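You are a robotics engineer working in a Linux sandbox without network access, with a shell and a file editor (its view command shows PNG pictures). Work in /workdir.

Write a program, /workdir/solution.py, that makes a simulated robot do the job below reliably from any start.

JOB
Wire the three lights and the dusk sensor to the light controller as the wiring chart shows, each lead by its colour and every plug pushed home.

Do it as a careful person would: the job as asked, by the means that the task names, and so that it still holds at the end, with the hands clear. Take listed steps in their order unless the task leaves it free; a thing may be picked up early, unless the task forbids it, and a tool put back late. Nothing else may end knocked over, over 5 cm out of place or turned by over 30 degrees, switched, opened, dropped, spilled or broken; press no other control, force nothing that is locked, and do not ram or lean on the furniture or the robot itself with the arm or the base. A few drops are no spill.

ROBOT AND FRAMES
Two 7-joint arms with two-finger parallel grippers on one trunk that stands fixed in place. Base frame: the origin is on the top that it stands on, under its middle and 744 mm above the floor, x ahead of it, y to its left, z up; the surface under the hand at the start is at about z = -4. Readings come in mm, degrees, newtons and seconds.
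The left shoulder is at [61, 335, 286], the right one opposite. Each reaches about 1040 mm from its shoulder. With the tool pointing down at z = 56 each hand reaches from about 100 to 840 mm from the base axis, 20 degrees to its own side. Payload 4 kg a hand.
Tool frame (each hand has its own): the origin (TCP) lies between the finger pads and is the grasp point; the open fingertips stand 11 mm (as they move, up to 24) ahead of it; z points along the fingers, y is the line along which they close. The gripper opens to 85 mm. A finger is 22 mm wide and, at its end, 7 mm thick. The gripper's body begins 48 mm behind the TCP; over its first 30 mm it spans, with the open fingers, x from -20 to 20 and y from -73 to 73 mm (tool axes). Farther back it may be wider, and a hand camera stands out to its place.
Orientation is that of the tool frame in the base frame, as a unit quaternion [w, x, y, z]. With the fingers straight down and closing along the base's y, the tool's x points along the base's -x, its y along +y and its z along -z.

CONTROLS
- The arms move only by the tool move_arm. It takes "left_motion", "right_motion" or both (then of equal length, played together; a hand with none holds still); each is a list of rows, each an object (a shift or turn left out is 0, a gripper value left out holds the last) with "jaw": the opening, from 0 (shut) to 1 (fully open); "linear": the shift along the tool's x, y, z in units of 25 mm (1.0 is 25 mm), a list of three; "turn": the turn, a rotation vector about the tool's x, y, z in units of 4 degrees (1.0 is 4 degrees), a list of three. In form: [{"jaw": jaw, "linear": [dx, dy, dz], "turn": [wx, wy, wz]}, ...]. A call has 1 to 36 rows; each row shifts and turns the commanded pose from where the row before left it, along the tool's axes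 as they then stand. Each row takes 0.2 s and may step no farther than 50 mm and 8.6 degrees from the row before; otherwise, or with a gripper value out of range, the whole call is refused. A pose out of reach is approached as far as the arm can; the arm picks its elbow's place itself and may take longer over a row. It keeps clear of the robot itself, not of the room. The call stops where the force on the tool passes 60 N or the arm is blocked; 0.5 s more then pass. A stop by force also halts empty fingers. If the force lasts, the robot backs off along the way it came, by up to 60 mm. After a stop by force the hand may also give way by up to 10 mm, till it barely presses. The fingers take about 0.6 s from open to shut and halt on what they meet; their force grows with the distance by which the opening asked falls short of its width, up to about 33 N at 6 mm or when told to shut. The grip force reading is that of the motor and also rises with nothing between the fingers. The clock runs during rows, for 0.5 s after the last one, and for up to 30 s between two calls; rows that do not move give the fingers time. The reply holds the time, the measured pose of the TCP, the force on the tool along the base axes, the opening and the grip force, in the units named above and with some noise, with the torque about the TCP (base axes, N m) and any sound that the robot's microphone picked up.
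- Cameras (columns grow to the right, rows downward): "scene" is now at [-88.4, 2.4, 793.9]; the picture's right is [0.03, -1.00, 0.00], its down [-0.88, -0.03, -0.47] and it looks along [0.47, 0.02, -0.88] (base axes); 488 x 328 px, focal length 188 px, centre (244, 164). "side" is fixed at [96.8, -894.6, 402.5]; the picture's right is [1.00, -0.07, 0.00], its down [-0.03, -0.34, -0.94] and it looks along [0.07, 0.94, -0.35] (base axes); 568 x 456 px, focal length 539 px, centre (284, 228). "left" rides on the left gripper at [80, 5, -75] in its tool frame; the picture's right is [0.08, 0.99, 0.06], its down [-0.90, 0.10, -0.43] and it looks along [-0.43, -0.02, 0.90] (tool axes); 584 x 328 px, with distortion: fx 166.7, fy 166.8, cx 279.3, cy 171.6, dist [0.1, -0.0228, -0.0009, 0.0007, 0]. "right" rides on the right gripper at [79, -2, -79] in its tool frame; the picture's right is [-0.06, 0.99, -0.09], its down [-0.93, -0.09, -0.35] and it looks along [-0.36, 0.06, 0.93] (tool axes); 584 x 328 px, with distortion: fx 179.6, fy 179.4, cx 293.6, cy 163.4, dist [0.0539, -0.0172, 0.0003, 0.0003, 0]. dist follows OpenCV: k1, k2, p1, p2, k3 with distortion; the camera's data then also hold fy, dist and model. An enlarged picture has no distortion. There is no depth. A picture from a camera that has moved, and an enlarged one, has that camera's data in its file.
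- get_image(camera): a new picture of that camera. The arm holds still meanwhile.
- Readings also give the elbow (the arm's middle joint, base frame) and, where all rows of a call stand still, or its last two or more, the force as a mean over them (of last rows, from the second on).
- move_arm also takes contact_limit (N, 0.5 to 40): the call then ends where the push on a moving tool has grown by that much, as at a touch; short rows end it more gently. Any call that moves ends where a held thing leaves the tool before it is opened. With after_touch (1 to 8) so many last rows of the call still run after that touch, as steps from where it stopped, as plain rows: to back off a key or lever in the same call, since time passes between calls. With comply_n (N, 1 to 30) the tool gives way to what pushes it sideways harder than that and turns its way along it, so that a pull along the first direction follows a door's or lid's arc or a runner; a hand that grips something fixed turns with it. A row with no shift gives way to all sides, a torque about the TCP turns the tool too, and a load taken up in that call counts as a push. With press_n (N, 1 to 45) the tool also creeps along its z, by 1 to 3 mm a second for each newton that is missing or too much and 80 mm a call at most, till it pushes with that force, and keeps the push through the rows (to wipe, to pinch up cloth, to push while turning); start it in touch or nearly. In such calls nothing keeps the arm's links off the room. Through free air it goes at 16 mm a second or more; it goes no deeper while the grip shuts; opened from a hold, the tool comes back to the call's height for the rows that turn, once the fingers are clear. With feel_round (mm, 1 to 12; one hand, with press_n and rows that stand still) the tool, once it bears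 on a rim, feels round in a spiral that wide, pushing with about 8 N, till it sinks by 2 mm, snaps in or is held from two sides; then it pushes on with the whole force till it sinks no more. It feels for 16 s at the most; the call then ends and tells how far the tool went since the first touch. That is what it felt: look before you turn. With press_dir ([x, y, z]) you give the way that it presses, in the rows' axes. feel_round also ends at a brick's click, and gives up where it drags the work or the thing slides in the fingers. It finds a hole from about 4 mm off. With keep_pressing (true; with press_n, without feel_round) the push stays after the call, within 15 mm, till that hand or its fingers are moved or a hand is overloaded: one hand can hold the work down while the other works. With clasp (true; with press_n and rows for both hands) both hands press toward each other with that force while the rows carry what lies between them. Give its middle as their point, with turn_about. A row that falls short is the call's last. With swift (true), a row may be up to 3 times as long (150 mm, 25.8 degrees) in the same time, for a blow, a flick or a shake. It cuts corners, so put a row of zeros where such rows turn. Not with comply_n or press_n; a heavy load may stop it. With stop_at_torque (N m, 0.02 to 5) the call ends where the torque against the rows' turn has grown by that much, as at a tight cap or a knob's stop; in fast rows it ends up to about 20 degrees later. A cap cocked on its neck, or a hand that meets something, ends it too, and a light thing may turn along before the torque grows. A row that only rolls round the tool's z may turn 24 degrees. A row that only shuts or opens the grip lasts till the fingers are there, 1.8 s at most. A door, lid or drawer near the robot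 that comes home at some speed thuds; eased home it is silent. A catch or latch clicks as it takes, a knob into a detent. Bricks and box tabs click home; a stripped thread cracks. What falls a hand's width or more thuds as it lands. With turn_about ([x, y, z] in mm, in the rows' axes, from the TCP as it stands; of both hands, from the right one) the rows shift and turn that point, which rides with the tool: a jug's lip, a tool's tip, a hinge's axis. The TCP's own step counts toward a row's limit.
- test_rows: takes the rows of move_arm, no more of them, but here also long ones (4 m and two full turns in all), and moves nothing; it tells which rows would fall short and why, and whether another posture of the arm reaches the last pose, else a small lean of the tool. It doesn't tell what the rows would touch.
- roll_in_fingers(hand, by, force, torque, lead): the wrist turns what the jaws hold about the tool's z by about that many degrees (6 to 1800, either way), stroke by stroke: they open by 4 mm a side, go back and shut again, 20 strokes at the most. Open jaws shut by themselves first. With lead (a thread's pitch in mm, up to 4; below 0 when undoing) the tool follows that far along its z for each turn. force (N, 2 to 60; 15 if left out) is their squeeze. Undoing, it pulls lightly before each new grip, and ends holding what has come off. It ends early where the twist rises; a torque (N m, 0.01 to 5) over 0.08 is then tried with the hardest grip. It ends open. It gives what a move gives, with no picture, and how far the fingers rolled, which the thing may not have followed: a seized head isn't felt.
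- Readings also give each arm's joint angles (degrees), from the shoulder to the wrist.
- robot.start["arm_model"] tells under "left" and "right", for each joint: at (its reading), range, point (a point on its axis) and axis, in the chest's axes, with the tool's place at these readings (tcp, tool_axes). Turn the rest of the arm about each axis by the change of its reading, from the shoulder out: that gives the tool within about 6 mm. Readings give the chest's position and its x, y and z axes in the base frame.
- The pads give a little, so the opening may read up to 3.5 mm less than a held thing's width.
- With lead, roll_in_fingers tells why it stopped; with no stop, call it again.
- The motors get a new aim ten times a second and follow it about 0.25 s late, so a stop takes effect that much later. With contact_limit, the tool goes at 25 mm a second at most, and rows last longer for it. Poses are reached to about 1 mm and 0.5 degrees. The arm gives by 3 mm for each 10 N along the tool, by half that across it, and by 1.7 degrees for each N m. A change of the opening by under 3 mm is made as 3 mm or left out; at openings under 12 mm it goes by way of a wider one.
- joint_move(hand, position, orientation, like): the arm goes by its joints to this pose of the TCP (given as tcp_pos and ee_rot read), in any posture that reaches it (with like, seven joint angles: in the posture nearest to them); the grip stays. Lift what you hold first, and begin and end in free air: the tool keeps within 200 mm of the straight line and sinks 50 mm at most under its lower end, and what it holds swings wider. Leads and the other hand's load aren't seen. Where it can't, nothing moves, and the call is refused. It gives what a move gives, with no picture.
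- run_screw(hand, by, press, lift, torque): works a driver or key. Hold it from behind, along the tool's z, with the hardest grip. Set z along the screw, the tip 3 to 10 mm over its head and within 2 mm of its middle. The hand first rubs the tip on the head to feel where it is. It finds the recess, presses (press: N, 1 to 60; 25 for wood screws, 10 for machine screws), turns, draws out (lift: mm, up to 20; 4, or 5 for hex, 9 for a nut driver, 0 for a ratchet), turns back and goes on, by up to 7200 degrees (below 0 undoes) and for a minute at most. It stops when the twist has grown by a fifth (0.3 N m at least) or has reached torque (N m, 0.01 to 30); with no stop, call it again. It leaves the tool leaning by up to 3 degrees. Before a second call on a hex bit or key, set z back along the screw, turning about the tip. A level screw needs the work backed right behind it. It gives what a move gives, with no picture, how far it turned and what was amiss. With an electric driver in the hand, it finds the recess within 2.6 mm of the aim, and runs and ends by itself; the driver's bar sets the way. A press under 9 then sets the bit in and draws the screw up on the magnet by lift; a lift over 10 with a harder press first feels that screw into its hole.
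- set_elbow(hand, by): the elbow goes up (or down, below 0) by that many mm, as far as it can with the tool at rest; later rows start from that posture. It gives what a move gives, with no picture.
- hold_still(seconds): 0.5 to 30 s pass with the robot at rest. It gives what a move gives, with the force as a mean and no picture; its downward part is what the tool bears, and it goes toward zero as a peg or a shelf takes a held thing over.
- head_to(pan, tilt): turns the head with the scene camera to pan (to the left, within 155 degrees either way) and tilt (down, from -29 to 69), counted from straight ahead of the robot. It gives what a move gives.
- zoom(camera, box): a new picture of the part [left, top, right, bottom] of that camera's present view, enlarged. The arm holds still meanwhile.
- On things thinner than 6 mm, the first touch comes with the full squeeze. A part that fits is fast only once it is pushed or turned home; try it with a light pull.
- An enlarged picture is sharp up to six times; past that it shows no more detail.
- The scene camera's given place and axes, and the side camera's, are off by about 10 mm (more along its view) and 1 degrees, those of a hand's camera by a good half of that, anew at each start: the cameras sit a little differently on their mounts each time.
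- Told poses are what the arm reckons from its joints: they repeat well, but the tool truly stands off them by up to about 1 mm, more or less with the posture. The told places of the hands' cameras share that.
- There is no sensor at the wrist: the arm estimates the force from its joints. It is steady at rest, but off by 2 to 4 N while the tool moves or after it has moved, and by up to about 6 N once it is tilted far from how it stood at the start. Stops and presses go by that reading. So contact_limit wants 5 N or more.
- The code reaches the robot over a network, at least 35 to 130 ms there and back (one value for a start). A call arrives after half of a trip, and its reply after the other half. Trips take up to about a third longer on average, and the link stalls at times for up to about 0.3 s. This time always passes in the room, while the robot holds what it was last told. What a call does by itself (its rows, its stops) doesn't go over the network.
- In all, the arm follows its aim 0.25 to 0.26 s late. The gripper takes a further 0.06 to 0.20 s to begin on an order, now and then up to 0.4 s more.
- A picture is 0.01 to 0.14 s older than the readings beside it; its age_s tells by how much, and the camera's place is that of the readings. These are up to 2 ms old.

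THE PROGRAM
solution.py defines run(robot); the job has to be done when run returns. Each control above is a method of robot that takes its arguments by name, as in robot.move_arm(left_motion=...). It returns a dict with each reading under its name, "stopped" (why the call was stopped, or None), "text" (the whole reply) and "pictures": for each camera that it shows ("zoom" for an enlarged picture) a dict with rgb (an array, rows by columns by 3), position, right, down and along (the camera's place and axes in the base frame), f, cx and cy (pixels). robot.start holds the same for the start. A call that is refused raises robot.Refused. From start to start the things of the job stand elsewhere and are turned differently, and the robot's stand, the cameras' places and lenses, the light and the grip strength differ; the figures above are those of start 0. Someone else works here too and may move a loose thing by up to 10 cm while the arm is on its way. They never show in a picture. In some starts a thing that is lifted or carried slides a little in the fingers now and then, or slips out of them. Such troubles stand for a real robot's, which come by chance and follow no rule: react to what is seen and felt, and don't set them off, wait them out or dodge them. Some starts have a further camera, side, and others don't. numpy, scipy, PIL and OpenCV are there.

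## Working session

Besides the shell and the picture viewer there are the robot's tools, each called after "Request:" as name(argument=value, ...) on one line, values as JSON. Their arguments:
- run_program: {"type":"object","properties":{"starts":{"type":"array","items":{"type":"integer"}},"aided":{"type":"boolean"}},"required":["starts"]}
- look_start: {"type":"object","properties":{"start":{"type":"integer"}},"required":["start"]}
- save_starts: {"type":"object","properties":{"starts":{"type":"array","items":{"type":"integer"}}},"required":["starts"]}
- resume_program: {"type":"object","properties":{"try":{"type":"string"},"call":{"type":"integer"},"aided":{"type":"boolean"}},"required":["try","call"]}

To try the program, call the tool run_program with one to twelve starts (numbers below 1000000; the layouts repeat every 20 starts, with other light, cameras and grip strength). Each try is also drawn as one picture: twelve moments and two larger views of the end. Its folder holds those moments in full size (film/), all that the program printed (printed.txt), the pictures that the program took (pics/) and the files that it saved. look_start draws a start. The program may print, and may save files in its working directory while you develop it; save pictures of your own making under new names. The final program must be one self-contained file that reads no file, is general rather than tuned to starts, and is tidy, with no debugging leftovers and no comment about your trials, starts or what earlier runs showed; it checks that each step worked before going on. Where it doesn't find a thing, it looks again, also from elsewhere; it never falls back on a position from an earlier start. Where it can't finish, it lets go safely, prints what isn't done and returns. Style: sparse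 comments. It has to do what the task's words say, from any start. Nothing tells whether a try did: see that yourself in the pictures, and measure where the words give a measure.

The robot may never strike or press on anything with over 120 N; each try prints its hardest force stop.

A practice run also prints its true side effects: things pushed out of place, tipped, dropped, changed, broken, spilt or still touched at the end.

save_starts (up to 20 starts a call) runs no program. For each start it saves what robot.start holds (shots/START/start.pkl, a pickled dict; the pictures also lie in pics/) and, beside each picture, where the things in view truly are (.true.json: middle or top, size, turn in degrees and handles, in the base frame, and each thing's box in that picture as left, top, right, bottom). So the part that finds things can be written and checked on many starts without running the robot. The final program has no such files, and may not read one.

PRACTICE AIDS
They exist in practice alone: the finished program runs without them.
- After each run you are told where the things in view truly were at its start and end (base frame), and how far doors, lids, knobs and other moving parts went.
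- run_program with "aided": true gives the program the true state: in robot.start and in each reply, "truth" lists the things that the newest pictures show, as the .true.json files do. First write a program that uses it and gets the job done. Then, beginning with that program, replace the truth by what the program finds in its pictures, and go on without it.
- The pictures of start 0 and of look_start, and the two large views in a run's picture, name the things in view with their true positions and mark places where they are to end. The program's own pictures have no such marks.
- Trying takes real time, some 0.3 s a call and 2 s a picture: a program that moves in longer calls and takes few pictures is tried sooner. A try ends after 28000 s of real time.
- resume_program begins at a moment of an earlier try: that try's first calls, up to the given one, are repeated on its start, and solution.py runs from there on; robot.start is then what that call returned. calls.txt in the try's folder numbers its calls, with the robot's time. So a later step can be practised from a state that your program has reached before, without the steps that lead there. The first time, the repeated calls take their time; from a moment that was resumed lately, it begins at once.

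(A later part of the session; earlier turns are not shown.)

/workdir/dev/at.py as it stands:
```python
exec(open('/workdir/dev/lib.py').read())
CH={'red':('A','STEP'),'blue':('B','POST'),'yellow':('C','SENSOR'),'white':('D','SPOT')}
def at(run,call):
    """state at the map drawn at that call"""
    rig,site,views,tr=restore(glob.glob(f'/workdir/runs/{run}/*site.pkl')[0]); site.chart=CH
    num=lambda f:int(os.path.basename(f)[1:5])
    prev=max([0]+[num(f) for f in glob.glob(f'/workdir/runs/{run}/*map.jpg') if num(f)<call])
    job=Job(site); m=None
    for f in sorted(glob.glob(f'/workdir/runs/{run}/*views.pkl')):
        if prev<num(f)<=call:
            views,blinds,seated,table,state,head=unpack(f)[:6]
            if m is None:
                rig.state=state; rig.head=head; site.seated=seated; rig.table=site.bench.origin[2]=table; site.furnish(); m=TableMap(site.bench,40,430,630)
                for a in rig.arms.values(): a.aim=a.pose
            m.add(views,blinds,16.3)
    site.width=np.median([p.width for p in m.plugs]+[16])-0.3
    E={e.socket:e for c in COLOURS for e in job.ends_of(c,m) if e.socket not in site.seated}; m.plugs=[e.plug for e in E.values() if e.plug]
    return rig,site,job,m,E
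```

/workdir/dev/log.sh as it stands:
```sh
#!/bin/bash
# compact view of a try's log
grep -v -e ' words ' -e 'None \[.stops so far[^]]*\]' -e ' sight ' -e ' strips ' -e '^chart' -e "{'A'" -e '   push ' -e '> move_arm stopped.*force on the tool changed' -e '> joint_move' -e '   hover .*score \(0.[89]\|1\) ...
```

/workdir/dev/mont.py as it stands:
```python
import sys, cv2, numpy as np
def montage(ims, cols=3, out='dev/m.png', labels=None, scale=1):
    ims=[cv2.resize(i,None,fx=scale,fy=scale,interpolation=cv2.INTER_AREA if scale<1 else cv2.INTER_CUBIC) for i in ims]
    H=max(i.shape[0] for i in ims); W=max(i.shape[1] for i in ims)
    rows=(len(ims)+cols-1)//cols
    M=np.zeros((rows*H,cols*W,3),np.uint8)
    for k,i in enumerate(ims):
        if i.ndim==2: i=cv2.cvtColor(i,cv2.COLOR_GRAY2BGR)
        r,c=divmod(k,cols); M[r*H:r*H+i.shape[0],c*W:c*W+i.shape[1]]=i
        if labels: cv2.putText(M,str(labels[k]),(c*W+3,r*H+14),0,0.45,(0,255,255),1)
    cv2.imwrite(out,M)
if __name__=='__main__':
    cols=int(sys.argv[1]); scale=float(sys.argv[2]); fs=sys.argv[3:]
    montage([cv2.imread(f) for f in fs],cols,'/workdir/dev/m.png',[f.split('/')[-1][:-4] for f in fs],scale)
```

```bash
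cd /workdir && bash dev/log.sh 024_start255 170; echo; bash dev/log.sh 024_start249 170 | tail -22
```

```text
[76] snag A 0.0 False
[76] draw red A at 0 P [-54 -112] > [-99 -72] s0 w23 to [-99 -72] then 82 snag 0 r t0 l16 c59 n7 h74 1
[105] snag A 0.0 True
[105] try red A plug r t15 l0 r5 c80 n11 h89
[107] beside 2 8.76
a cord lies over the red plug
[122] snag A 0.0 False
[122] draw red A at 325 C [-113 243] > [-124 302] s-5 w32 to [-98 -9] then 53 snag 0 l t0 l0 c16 n7 h70 1
[152] snag A 0.0 True
[152] try red A plug r t15 l0 r15 c85 n11 h87
[155] beside 2 8.76
a cord lies over the red plug
[170] snag A 0.0 False
[170] draw red A at 380 C [-131 357] > [-189 372] s40 w79 to [-89 27] then 46 snag 0 l t0 l0 c21 n8 h70 1
[201] snag A 0.0 True
[201] try red A plug l t30 l0 r-30 c55 n12 h82
[203] beside 2 3.69
a cord lies over the red plug
[218] snag D 0.0 True
[218] try white D plug l t20 l0 r-45 c75 n17 h121
[264] snag SPOT 0.0 True
[264] try white SPOT plug r t20 l0 c26 n12 h89
[305] snag STEP 0.0 True
[305] try red STEP plug l t20 l0 c45 n14 h89
[349] snag A 87.01 True
[349] try red A plug l t25 l0 r-20 c51 n12 h86
[352] beside 2 0.0
a cord lies over the red plug
[364] snag A 86.76 False
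[364] draw red A at 73 C [-64 63] > [-120 158] s37 w149 to [-111 85] then 35 snag 0 l t0 l-6 c56 n8 h71 1
[393] snag B 0.0 False
[393] draw blue B at 57 C [-238 -321] > [-154 -96] s12 w-2 to [-177 -149] then 63 snag 0 r t0 l-6 c46 n11 h71 1
there is no room for the fingers
[415] snag A 0.0 True
[415] try red A plug l t15 l0 r-20 c43 n15 h86
[458] snag B 0.0 False
[458] draw blue B at 117 C [-200 -273] > [-117 -48] s9 w13 to [-168 -154] then 63 snag 0 r t0 l-6 c29 n11 h71 1
[490] snag POST 0.0 True
[490] try blue POST plug l t30 l0 r-5 c58 n19 h165
[539] snag B 0.0 True
[539] try blue B plug r t15 l0 r5 c74 n11 h89
[582] snag SENSOR 0.0 True
[582] try yellow SENSOR plug r t5 l0 r-15 c99 n15 h155
[604] held yellow score -0.02 fill 0.0 w 15.22 [0 0 0] [-0 0 -0] true None
[604] held yellow score -0.0 fill 0.0 w 15.21 [0.5 0 0.4] [-0 0.5 -0 ] true None
[626] snag C 177.31 True
[626] draw yellow C at 86 C [-119 93] > [-198 16] s-35 w13 to [-167 97] then 60 snag 0 r t0 l0 c76 n8 h70 1
[645] shake [228.9 301.9 223.2] [1.2 -0.5 0.1]
[661] snag C 0.0 False
[661] try yellow C plug -
no move was found
[669] snag C 0.0 False
[669] try yellow C plug -
no move was found
[677] snag C 102.42 True
[677] draw yellow C at 0 P [-254 73] > [-167 139] s0 w-20 to [-167 139] then 69 snag 0 r t0F l-8 c107 n8 h72 6
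[695] > move_arm None ['heard: thud']
[705] snag C 0.0 False
[705] try yellow C plug -
no move was found
[713] snag C 0.0 False
[713] try yellow C plug -
no move was found
[721] snag C 0.0 False
[721] try yellow C plug -
no move was found
not done: no plug in C

[820] stray red 50.3 50.3
[823] stray blue 0.0 0.0
[823] stray yellow 72.92 72.92
[827] stray white 30.98 33.61
[844] stray red 50.3 50.3
[847] stray blue 0.0 0.0
[847] stray yellow 72.92 72.92
[851] stray white 30.98 33.28
[868] stray red 50.3 50.3
[871] stray blue 0.0 0.0
[871] stray yellow 72.92 72.92
[875] stray white 30.98 33.28
[892] stray red 50.3 50.3
[895] stray blue 0.0 0.0
[895] stray yellow 72.92 72.92
[899] stray white 30.98 33.24
[916] stray red 50.3 50.3
[919] stray blue 0.0 0.0
[919] stray yellow 72.92 72.92
[923] stray white 30.98 33.28
a lead may still lie against the robot
not done: the leads are not all laid clear of the robot
```

```bash
cd /workdir && cat dev/maps.sh dev/t16.py; ls runs/024_start249/*map* | tail -3; bash dev/maps.sh 2 0.75 024_start249:923 024_start247:1098 024_start255:582 024_start255:626 024_start255:661 024_start255:705
```

```text
#!/bin/bash
# maps.sh cols scale run:call ...
c=$1; s=$2; shift; shift; L=""
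for x in "$@"; do r=${x%%:*}; for k in $(echo ${x##*:} | tr ',' ' '); do L="$L $(ls /workdir/runs/$r/d$(printf %04d $k)_*map.jpg)"; done; done
python3 /workdir/dev/mont.py $c $s $L
import sys
ARGS=sys.argv[1:]
exec(open('/workdir/dev/at.py').read())
_d=dbg
def dbg(*a):
    if a[0].strip() not in ('rank',): print('   ',*[np.round(x,1) if isinstance(x,float) else x for x in a])
for x in ARGS:
    r,c,*nm=x.split(':')
    rig,site,job,m,E=at(r if '_' in r else '016_start'+r,int(c)); ends=list(E.values()); t=time.time()
    order=sorted(ends,key=lambda e:job.precedence(e,ends,m),reverse=True)
    print(x,[(e.socket,round(float(job.precedence(e,ends,m)[0]))) for e in order])
    for e in ([E[nm[0]]] if nm else order):
        step,mv=job.next_move(e,m)
        print('  ',e.socket,'covers',site.bench.local(e.run[e.covers])[:,:2].round().tolist(),step.__name__,dbg_move(mv),int(time.time()-t),'s',flush=True)
        if mv: break
runs/024_start249/d0878_111_map.jpg
runs/024_start249/d0902_115_map.jpg
runs/024_start249/d0926_119_map.jpgls: cannot access '/workdir/runs/024_start249/d0923_*map.jpg': No such file or directory
```

View /workdir/dev/m.png

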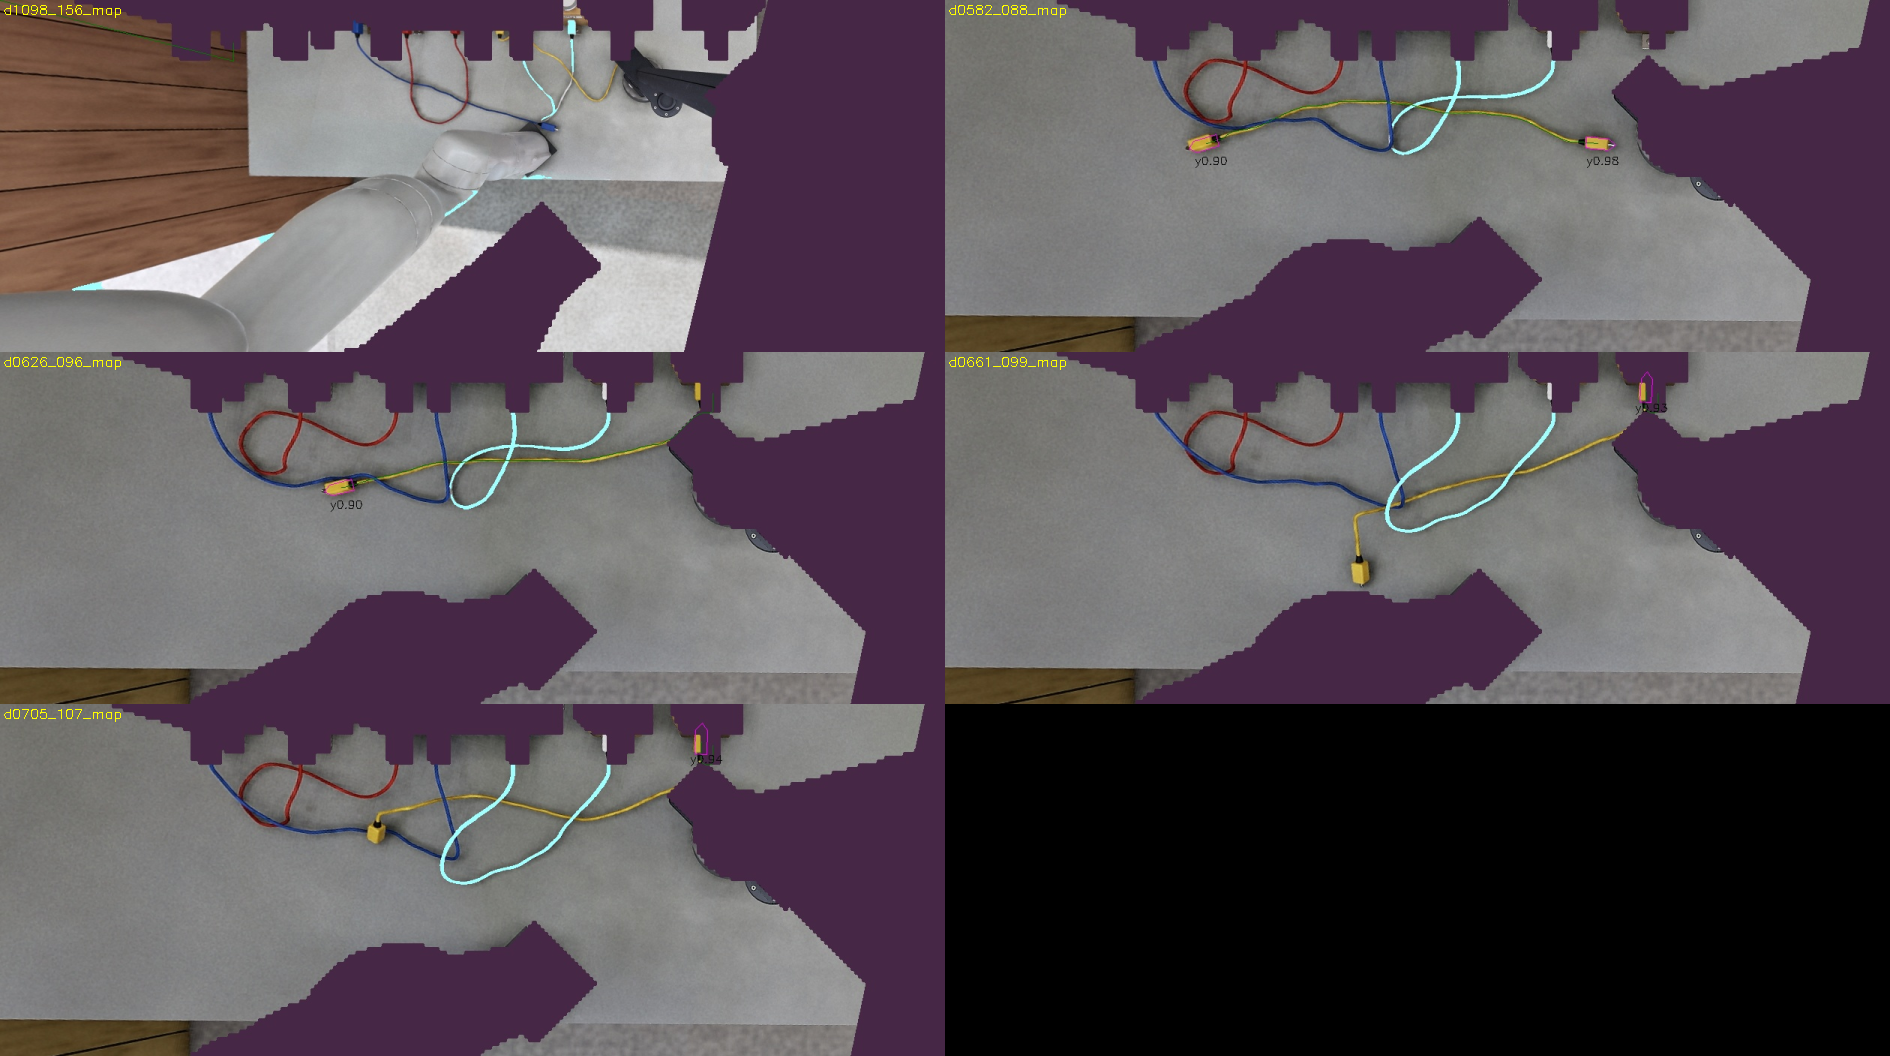

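```bash
cd /workdir && bash dev/maps.sh 3 0.5 024_start247:103,266,446,705,763,829,874,989,1047; cat src/g_arm.py | head -150
```

```text
# ---------------------------------------------------------------- moving and looking

def pose_between(start, end, share):
    turn = Rotation.from_matrix(start[1].T @ end[1]).as_rotvec()
    return start[0] + share * (end[0] - start[0]), start[1] @ Rotation.from_rotvec(share * turn).as_matrix()


def angle_between(R0, R1):
    return np.degrees(Rotation.from_matrix(R0.T @ R1).magnitude())


def joint_line(start, end):
    return np.linspace(start, end, 3 + int(np.abs(end - start).max() / 1.5))


class Rig:
    """The robot, its latest readings and what is known of the room."""

    def __init__(self, robot):
        self.robot, self.state = robot, robot.start
        self.errors = {camera: np.zeros(6) for camera in CAMERAS}
        self.head = View.of('scene', robot.start['pictures']['scene'])
        self.arms = {hand: Arm(self, hand) for hand in HANDS}
        self.posts = np.array([arm.foot for arm in self.arms.values()] + [np.zeros(3)])
        self.stand = robot_stand(self.posts[:2])
        self.room = self.stand
        self.table = -4.0
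        self.heard = ''

    def call(self, control, **arguments):
        try:
            reply = getattr(self.robot, control)(**arguments)
        except self.robot.Refused as refusal:
            raise Refusal(f'{control} was refused: {refusal}') from None
        if 'left_tcp_pos' in reply:
            self.state = reply
        self.heard += ''.join(line for line in reply['text'].splitlines() if 'heard' in line)
        dbg_call(control, arguments, reply)
        return reply

    def space(self, *hands):
        """The room with the named arms standing in it."""
        return self.room.plus(*[self.arms[hand].balls() for hand in hands])

    def hand_clearance(self, p, R, gap, space):
        balls = hand_balls(p, R, gap)
        bulky = balls[..., 3] > 10
        return np.minimum(space.clearance(balls), np.where(bulky, balls[..., 2] - balls[..., 3] - self.table - 12, 99).min(-1))

    def true(self, view):
        return view.corrected(self.errors[view.camera])

    def eye(self, camera):
        """The camera as it stands now, without a new picture."""
        return self.true(self.arms[camera].camera.moved(*self.arms[camera].pose) if camera in HANDS else self.head)

    def enlarge(self, camera, middle, times):
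        size = self.eye(camera).size
        half = size / np.clip(times, 1.1, 6) / 2
        middle = np.clip(middle, half, size - half)
        reply = self.call('zoom', camera=camera, box=np.append(middle - half, middle + half).round(2).tolist())
        return View.of(camera, reply['pictures']['zoom'])

    def look(self, camera, points):
        """A picture, with the camera's data as told, that is enlarged to just hold the points."""
        eye = self.eye(camera)
        pixels = eye.project(points)
        return self.enlarge(camera, (pixels.min(0) + pixels.max(0)) / 2, (eye.size / np.ptp(pixels, axis=0)).min())

    def tiles(self, camera, pixels, times):
        """Overlapping enlarged pictures that cover the pixels."""
        size = self.eye(camera).size
        step = 0.85 * size / times
        pixels = pixels[((pixels > 0) & (pixels < size)).all(1)]
        views = []
        while len(pixels):
            band = pixels[pixels[:, 1] <= pixels[:, 1].min() + step[1]]
            corner = band.min(0)
            views.append(self.enlarge(camera, corner + step / 2, times))
            pixels = pixels[(pixels > corner + step).any(1)]
        return views

    def turn_head(self, target):
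        ray = unit(target - self.head.position)
        self.call('head_to', pan=float(heading(ray)), tilt=float(min(np.degrees(np.arcsin(-ray[2])), 68.5)))
        self.head = View.of('scene', self.call('get_image', camera='scene')['pictures']['scene'])


class Arm:
    """Plans and makes one arm's moves."""

    def __init__(self, rig, hand):
        self.rig, self.hand = rig, hand
        self.other = HANDS[1 - HANDS.index(hand)]
        self.kin = Kinematics(rig.state['arm_model'][hand], np.array(rig.state['chest position']))
        self.foot = self.kin.points[0] * [1, 1, 0]
        self.trail = []
        self.aim = self.pose
        self.camera = View.of(hand, rig.state['pictures'][hand]).moved(*inverse(self.pose))

    def reading(self, name):
        return np.array(self.rig.state[f'{self.hand}_{name}'], float)

    @property
    def q(self):
        return self.reading('joint angles')

    @property
    def gap(self):
        return float(self.reading('finger_gap'))

    @property
    def force(self):
        return self.reading('contact_force')

    @property
    def pose(self):
        return self.reading('tcp_pos'), Rotation.from_quat(np.roll(self.reading('ee_rot'), -1)).as_matrix()

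    def balls(self):
        return np.vstack([*link_balls(self.kin.chain(self.q)[0]), hand_balls(*self.pose, self.gap)])

    def blinds(self):
        """What may stand in the way of this hand's camera."""
        p, R = self.pose
        fingers = gripper_balls(self.gap)
        return self.rig.space(self.other).plus(np.column_stack([p + fingers[:, :3] @ R.T, fingers[:, 3] + 4]),
                                               *link_balls(self.kin.chain(self.q)[0]))

    def link_clearance(self, q, hand, space):
        """The links' distance from obstacles, from the table and from the balls of their own hand."""
        upper, fore = link_balls(self.kin.chain(q)[0])
        links = np.concatenate([upper[..., 3:, :], fore], -2)
        upper, hand = upper[..., None, :], hand[..., None, :, :]
        folded = (length(upper[..., :3] - hand[..., :3]) - upper[..., 3] - hand[..., 3]).min((-2, -1))
        return np.min([space.clearance(links), (links[..., 2] - links[..., 3]).min(-1) - 40, folded], 0)

    def leeway(self, q, space):
        """The room that postures have when they are passed through at speed."""
        hand = hand_balls(*self.kin.pose(q), self.gap)
        height = (hand[..., 2] - hand[..., 3]).min(-1) - self.rig.table - 50
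        return np.min([space.clearance(hand), self.link_clearance(q, hand, space), height], 0)

    def strain(self, q):
        """How awkward postures are: near a limit, with a straight wrist, twisted, or with the elbow low."""
        bends = np.abs(np.moveaxis(q, -1, 0))
        excess = [2 * (20 - self.kin.slack(q)), 2 * (22 - bends[5]), 1.5 * (bends[2] - 75), 0.7 * (bends[4] - 110)]
        return np.maximum(excess, 0).sum(0) + (710 - self.kin.chain(q)[0][..., 3, 2]) ** 2 / 1600

    def thread(self, poses):
```

View /workdir/dev/m.png

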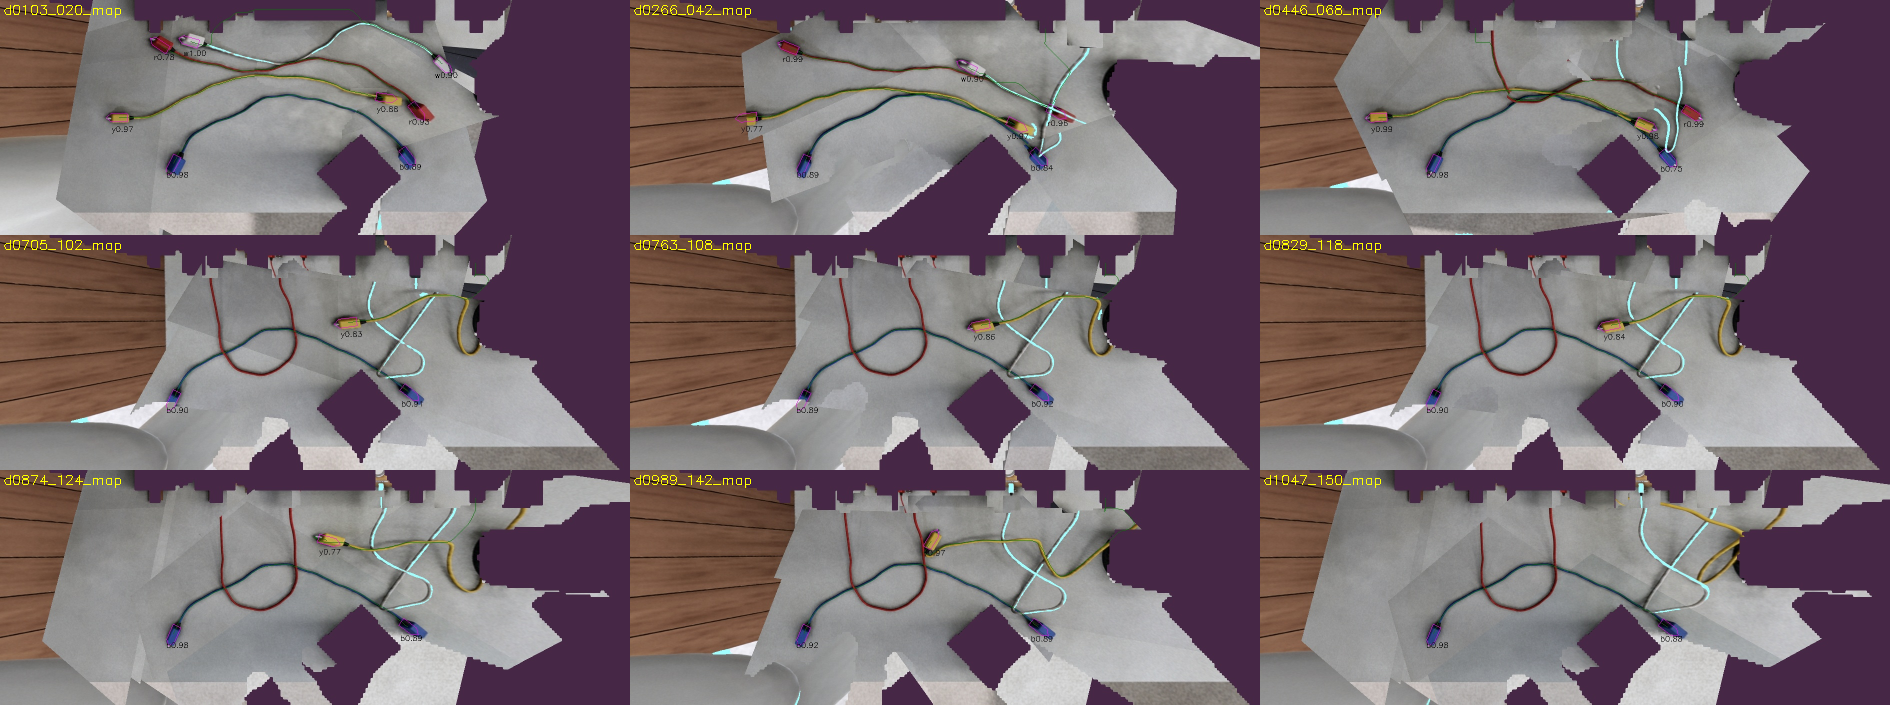

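```bash
cd /workdir && grep -e ' sight ' -e ' bench ' -e "{'A'" -e strips runs/024_start247/log.txt | cut -c1-400; cat src/d_sockets.py; for d in runs/024_*; do echo $d $(grep -e ' bench ' $d/log.txt | sed 's/.*scene/scene/'); grep ' sight scene' $d/log.txt | sed 's/.*scene//' | tr '\n' ' '; echo; done
```

```text
[2 0s] strips [(np.float64(0.8674335521617313), array([392.9, 156.8,  72. ]), array([0.7, 0.7, 0. ]))]
[11 9s] sight scene 260 []
[12 9s] sight scene 0 ['D', 'C']
[13 9s] sight scene -260 []
[15 14s] sight left 260 ['STEP', 'POST']
[17 18s] sight left 0 ['A', 'B', 'C', 'D']
[19 22s] sight left 0 ['A', 'B', 'C', 'D']
[24 36s] sight left 0 ['A', 'C', 'B', 'D']
[31 54s] sight left -260 ['SENSOR', 'SPOT']
[38 76s] sight right -260 ['SENSOR', 'SPOT']
[43 90s] sight right 0 ['A', 'B', 'C', 'D']
[45 93s] sight right 0 ['C', 'D', 'A', 'B']
[47 96s] sight right 0 ['A', 'B', 'C', 'D']
[50 100s] sight right 260 ['POST', 'STEP']
[52 105s] bench [349.8 187.4  -4. ] -41.97 {'left': array([ 2.5, -2.2, -5.1, -0.5,  0.3,  0.4]), 'right': array([ 8.5,  0.5,  0.9,  0. ,  0. , -0.4]), 'scene': array([ 62.8,   6.5, 414.9,   1.2,  -1.5,   0.6])}
[52 105s] {'A': (array([81.6, 42.1]), 'lllrrr'), 'B': (array([27.1, 42.1]), 'lllrrr'), 'C': (array([-27.3,  42.2]), 'slllrrr'), 'D': (array([-81.6,  42.1]), 'slllrrr'), 'POST': (array([320.2,  41.8]), 'lr'), 'SENSOR': (array([-320.4,   42. ]), 'lr'), 'SPOT': (array([-200.4,   41.9]), 'lr'), 'STEP': (array([199.9,  41.9]), 'lr')}
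# ---------------------------------------------------------------- sockets

@dataclass
class Frame:
    """A level frame whose axes run inward, to the left and up."""
    origin: np.ndarray
    inward: np.ndarray

    @property
    def left(self):
        return np.cross(Z, self.inward)

    @property
    def axes(self):
        return np.array([self.inward, self.left, Z])

    def at(self, inward=0, left=0, up=0):
        return self.origin + np.stack(np.broadcast_arrays(inward, left, up), -1) @ self.axes

    def local(self, points):
        return (points - self.origin) @ self.axes.T

    def box(self, *spans):
        return self.at(*np.mean(spans, 1)), self.axes, np.ptp(spans, axis=1) / 2

    def corners(self, *spans):
        return self.at(*np.array(list(itertools.product(*spans))).T)


@dataclass
class Sighting:
    """A socket's hole in the pixels of one view."""
    name: str
    view: View
    hole: np.ndarray


def find_holes(front, scale):
    """Round black spots in a squared-up picture of the fronts."""
    light = np.log(front.max(-1) + 12)
    spot = blur(light, 3.5 * scale) - blur(light, 1.4 * scale)
    rows, columns = np.mgrid[-8 * scale:8 * scale + 1, -8 * scale:8 * scale + 1]
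    radius = np.hypot(rows, columns) / scale
    holes = []
    for row, column in np.argwhere((spot == ndimage.maximum_filter(spot, 8 * scale)) & (spot > 0.13)):
        patch = np.exp(cv2.getRectSubPix(light, radius.shape, (float(column), float(row))))
        core, ring = np.median(patch[radius < 1.5]), np.percentile(patch[(radius > 6) & (radius < 8)], [3, 50, 97])
        dark = (patch <= (core + ring[1]) / 2) & (radius < 6)
        size = np.sqrt(dark.sum() / np.pi) / scale
        if 1.6 < size < 5 and ring[2] - ring[0] < 0.7 * (ring[1] - core):
            pixels = np.column_stack([columns[dark], rows[dark]])
            if length(pixels - pixels.mean(0)).max() / scale < 1.2 * size + 0.5:
                holes.append(pixels.mean(0) + [column, row])
    return holes


def hole_near(view, socket):
    """The middle of a socket's hole, set right by a close view if that shows its rim."""
    steps = np.arange(-3, 3, 0.15)
    middles = grid(socket.origin, socket.left, Z, steps, steps).reshape(-1, 1, 3)
    spokes = spin(socket.inward, np.arange(0, 360, 15)) @ Z
    light = np.log([view.sample(middles + radius * spokes).max(-1) + 12 for radius in np.arange(2, 3.7, 0.15)])
    scores = np.tanh(light[3:] - light[:-3]).mean(-1).max(0)
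    dbg('  hole', scores.max(), socket.local(middles[scores.argmax(), 0]))
    return middles[scores.argmax(), 0] if scores.max() > 0.45 and socket.local(view.position)[0] < -40 else socket.origin


def label_ink(front, hole, scale):
    """The lettering on the white label over a hole, or None."""
    pale = blur(front.min(-1), 0.7)
    column, row = hole.astype(int)
    near = np.s_[max(row - 32 * scale, 0):max(row - 14 * scale, 1), max(column - 10 * scale, 0):column + 10 * scale]
    paper, paint = np.percentile(pale[near], 88), pale[max(row - 7 * scale, 0), column]
    if paper < 1.3 * paint:
        return None
    white = ndimage.binary_fill_holes(cv2.morphologyEx((pale > (paper + paint) / 2).astype('u1'), cv2.MORPH_CLOSE, disc(3)))
    patches = ndimage.label(cv2.morphologyEx(white.astype('u1'), cv2.MORPH_OPEN, np.ones((6 * scale + 1,) * 2)))[0]
    if not patches[near].any():
        return None
    label = patches == np.bincount(patches[near].ravel())[1:].argmax() + 1
    pixels = np.argwhere(label)[:, ::-1]
    wide, tall = np.ptp(pixels, axis=0) / scale
    if not (14 < wide < 85 and 9 < tall < 26 and abs(pixels[:, 0].mean() - column) < 2.5 * scale):
        return None
    return ndimage.binary_erosion(label, iterations=scale) & (pale < 0.6 * paper)


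def sight_sockets(view, front, reach, names):
    """Name and pixel of each labelled socket that lies about in the plane of a front."""
    scale = 4
    points = grid(front.origin, -front.left, -Z, np.arange(-reach, reach, 1 / scale), np.arange(-75, 55, 1 / scale))
    picture = view.sample(points)
    holes = [hole for hole in find_holes(picture, scale) if (hole > 0).all() and (hole < picture.shape[1::-1]).all()]
    found = [(hole, ink) for hole in holes if (ink := label_ink(picture, hole, scale)) is not None]
    dbg_image('front', dbg_marks(picture, [f[0] for f in found]))
    if not 0 < len(found) <= len(names):
        return []
    return [(word, view.project(points[0, 0] - hole @ np.array([front.left, Z]) / scale))
            for word, (hole, _) in zip(read_words([ink for _, ink in found], names), found) if word]


def adjust(sightings, bench):
    """Solves for the plane of the fronts, the holes in it and each camera's mounting error."""
    names = sorted({s.name for s in sightings})
    which = [names.index(s.name) for s in sightings]
    cameras = [CAMERAS.index(s.view.camera) for s in sightings]
    axes, eyes = np.array([s.view.axes for s in sightings]), np.array([s.view.position for s in sightings])
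    rays = apply(axes, np.array([s.view.ray(s.hole) for s in sightings]))
    first = {s.name: bench.local(s.view.on_plane(s.hole, bench.origin, bench.inward))[1] for s in sightings}
    guess = np.concatenate([np.zeros(20), [40], *[(first[name], 0) for name in names]])
    doubt = np.concatenate([np.repeat([5, 0.6, 5, 0.6], 3), [12, 12, 25, 1, 1, 1], [30, 3, 20], np.tile([100, 0.3], len(names))])

    def unpack(x):
        front = Frame(bench.at(x[18]), spin(Z, x[19]) @ bench.inward)
        return x[:18].reshape(3, 6), front, front.at(0, x[21::2], x[20] + x[22::2])

    def misses(x):
        errors, _, holes = unpack(x)
        seen = apply(axes, holes[which] - eyes) - errors[cameras, :3]
        return np.cross(rays, Rotation.from_rotvec(errors[cameras, 3:], degrees=True).apply(seen))

    x = guess
    for loss in ('linear', 'soft_l1'):
        x = least_squares(lambda x: np.append(misses(x) / 0.3, (x - guess) / doubt), x, loss=loss, f_scale=3, x_scale=doubt).x
    miss = length(misses(x))
    if miss.max() > 2:
        dbg('outlier', sightings[miss.argmax()].name, miss.max())
        return adjust([s for k, s in enumerate(sightings) if k != miss.argmax()], bench)
    errors, front, holes = unpack(x)
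    return dict(zip(CAMERAS, errors)), front, dict(zip(names, holes)), sightings
runs/024_start240 scene': array([-5.8, 6.1, 0.9, 0.5, 0. , 0.6])}
 260 ['POST', 'STEP']  0 ['A', 'C', 'B', 'D']  -260 ['SENSOR'] 
runs/024_start241 scene': array([-15.1, -4. , 11.8, 0.3, -0. , -0.9])}
 260 ['POST', 'STEP']  0 ['A', 'B', 'C', 'D']  -260 ['SENSOR', 'SPOT'] 
runs/024_start242 scene': array([ 2.5, 0.6, -3.3, -0.1, 0.1, -0. ])}
 260 ['POST', 'STEP']  0 ['A', 'B', 'C', 'D']  -260 ['SENSOR', 'SPOT'] 
runs/024_start243 scene': array([-11.7, -3.3, 8.2, -0.3, 1. , -0.3])}
 260 ['POST', 'STEP']  0 ['A', 'B', 'C', 'D']  -260 ['SPOT', 'SENSOR'] 
runs/024_start244 scene': array([-3. , -0.6, 3.8, -0. , -0. , -0.3])}
 260 ['POST', 'STEP']  0 ['A', 'B', 'C', 'D']  -260 ['SENSOR', 'SPOT'] 
runs/024_start245 scene': array([-0.6, 2.4, 5.3, 0.2, 0.5, 0.1])}
 260 ['POST', 'STEP']  0 ['A', 'B', 'C', 'D']  -260 ['SPOT', 'SENSOR'] 
runs/024_start247 scene': array([ 62.8, 6.5, 414.9, 1.2, -1.5, 0.6])}
 260 []  0 ['D', 'C']  -260 [] 
runs/024_start249 scene': array([ 6.8, -0.7, 4.4, -0.2, 0.1, 0.7])}
 260 ['STEP', 'POST']  0 ['D', 'A', 'B', 'C']  -260 ['SPOT', 'SENSOR'] 
runs/024_start251 scene': array([-4.3, 3.1, -3.8, 0.8, 1.8, 1.1])}
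 260 ['POST', 'STEP']  0 ['A', 'B', 'C', 'D']  -260 ['SPOT', 'SENSOR'] 
runs/024_start255 scene': array([-0.5, 1.3, 1.5, 0.2, 0.1, -0. ])}
 260 ['STEP']  0 []  -260 [] 
runs/024_start257 scene': array([ 9.8, -6.1, -18.2, -0.7, -0.9, 0.1])}
 260 ['STEP']  0 ['D', 'C', 'B', 'A']  -260 [] 
runs/024_start259 scene': array([ 4.7, -5.3, 4.3, -0.5, -0.1, 1.2])}
 260 ['STEP', 'POST']  0 ['A', 'B', 'D', 'C']  -260 ['SENSOR', 'SPOT'] 
```

```bash
cd /workdir && python3 dev/mont.py 3 0.52 $(ls runs/024_start247/*front.jpg | head -3) $(ls runs/024_start255/*front.jpg | head -3) $(ls runs/024_start257/*front.jpg | head -3) $(ls runs/016_start235/*front.jpg | head -3); cat src/b_view.py
```

```text
# ---------------------------------------------------------------- pictures

@dataclass
class View:
    """A picture with its camera; the rows of axes are right, down and along."""
    camera: str
    position: np.ndarray
    axes: np.ndarray
    focal: np.ndarray
    centre: np.ndarray
    radial: tuple
    rgb: np.ndarray

    @classmethod
    def of(cls, camera, picture):
        axes = np.array([picture[k] for k in ('right', 'down', 'along')], float)
        dist = picture.get('dist')
        return cls(camera, np.array(picture['position'], float), axes,
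                   np.array([picture['f'], picture.get('fy') or picture['f']]),
                   np.array([picture['cx'], picture['cy']]) - 0.5,
                   (0, 0) if dist is None else tuple(dist[:2]), balanced(picture['rgb']))

    @property
    def size(self):
        return np.array(self.rgb.shape[1::-1])

    def moved(self, p, R):
        return replace(self, position=p + R @ self.position, axes=self.axes @ R.T)

    def corrected(self, error):
        turn = Rotation.from_rotvec(error[3:], degrees=True).as_matrix()
        return replace(self, position=self.position + error[:3] @ self.axes, axes=turn @ self.axes)

    def project(self, points):
        d = (np.asarray(points, float) - self.position) @ self.axes.T
        xy = d[..., :2] / np.maximum(d[..., 2:], 1e-2)
        r2 = np.minimum((xy ** 2).sum(-1, keepdims=True), 4)
        return self.centre + self.focal * xy * (1 + self.radial[0] * r2 + self.radial[1] * r2 ** 2)

    def ray(self, pixels):
        xy = bent = (np.asarray(pixels, float) - self.centre) / self.focal
        for _ in range(6):
            r2 = np.minimum((xy ** 2).sum(-1, keepdims=True), 4)
            xy = bent / (1 + self.radial[0] * r2 + self.radial[1] * r2 ** 2)
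        return unit(xy @ self.axes[:2] + self.axes[2])

    def on_plane(self, pixels, point, normal=Z):
        ray = self.ray(pixels)
        return self.position + ray * (((point - self.position) @ normal) / (ray @ normal))[..., None]

    def shows(self, points, border=0):
        uv = self.project(points)
        return ((uv >= border) & (uv <= self.size - 1 - border)).all(-1)

    def sample(self, points, image=None):
        uv = np.clip(self.project(points), -9, 9999).astype('f4')
        return cv2.remap(self.rgb if image is None else image, uv, None, cv2.INTER_LINEAR,
                         borderMode=cv2.BORDER_REPLICATE)


def balanced(rgb):
    """Takes out the colour cast, judged by the picture's greyish parts."""
    rgb = np.asarray(rgb, 'f4')
    pixels = rgb[::4, ::4].reshape(-1, 3)
    pixels = pixels[(pixels.min(1) > 70) & (pixels.min(1) > 0.72 * pixels.max(1))]
    if len(pixels) < 50:
        return rgb
    pixels = pixels[pixels.sum(1) >= np.median(pixels.sum(1))]
    return rgb / np.median(pixels / pixels.mean(1, keepdims=True), 0)


def blur(image, sigma):
    return cv2.GaussianBlur(np.asarray(image, 'f4'), (0, 0), sigma)


def disc(diameter):
    return cv2.getStructuringElement(cv2.MORPH_ELLIPSE, (int(diameter) | 1,) * 2)


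def tint(rgb, colour):
    """Saturation, counted only near the colour's hue."""
    hue = cv2.cvtColor(rgb, cv2.COLOR_RGB2HSV)[..., 0]
    reach = {'green': 45, 'blue': 35}.get(colour, 20)
    near = np.clip((reach - np.abs(wrap(hue - HUES[colour]))) / 10, 0, 1)
    return near * np.ptp(rgb, axis=-1) / (rgb.max(-1) + 15)


def blobs(mask, least):
    """The pixels (column, row) of each connected patch, largest first."""
    _, labels, stats, _ = cv2.connectedComponentsWithStats(mask.astype('u1'))
    order = [i for i in np.argsort(-stats[:, 4]) if i and stats[i, 4] >= least]
    return [np.argwhere(labels == i)[:, ::-1] for i in order]


def oblong(points):
    """Middle, long direction, length and width of the rectangle round level points."""
    corners = cv2.boxPoints(cv2.minAreaRect(points[:, :2].astype('f4'))).astype(float)
    short, long = sorted([corners[1] - corners[0], corners[2] - corners[1]], key=length)
    return np.append(corners.mean(0), points[0, 2]), np.append(unit(long), 0), length(long), length(short)
```

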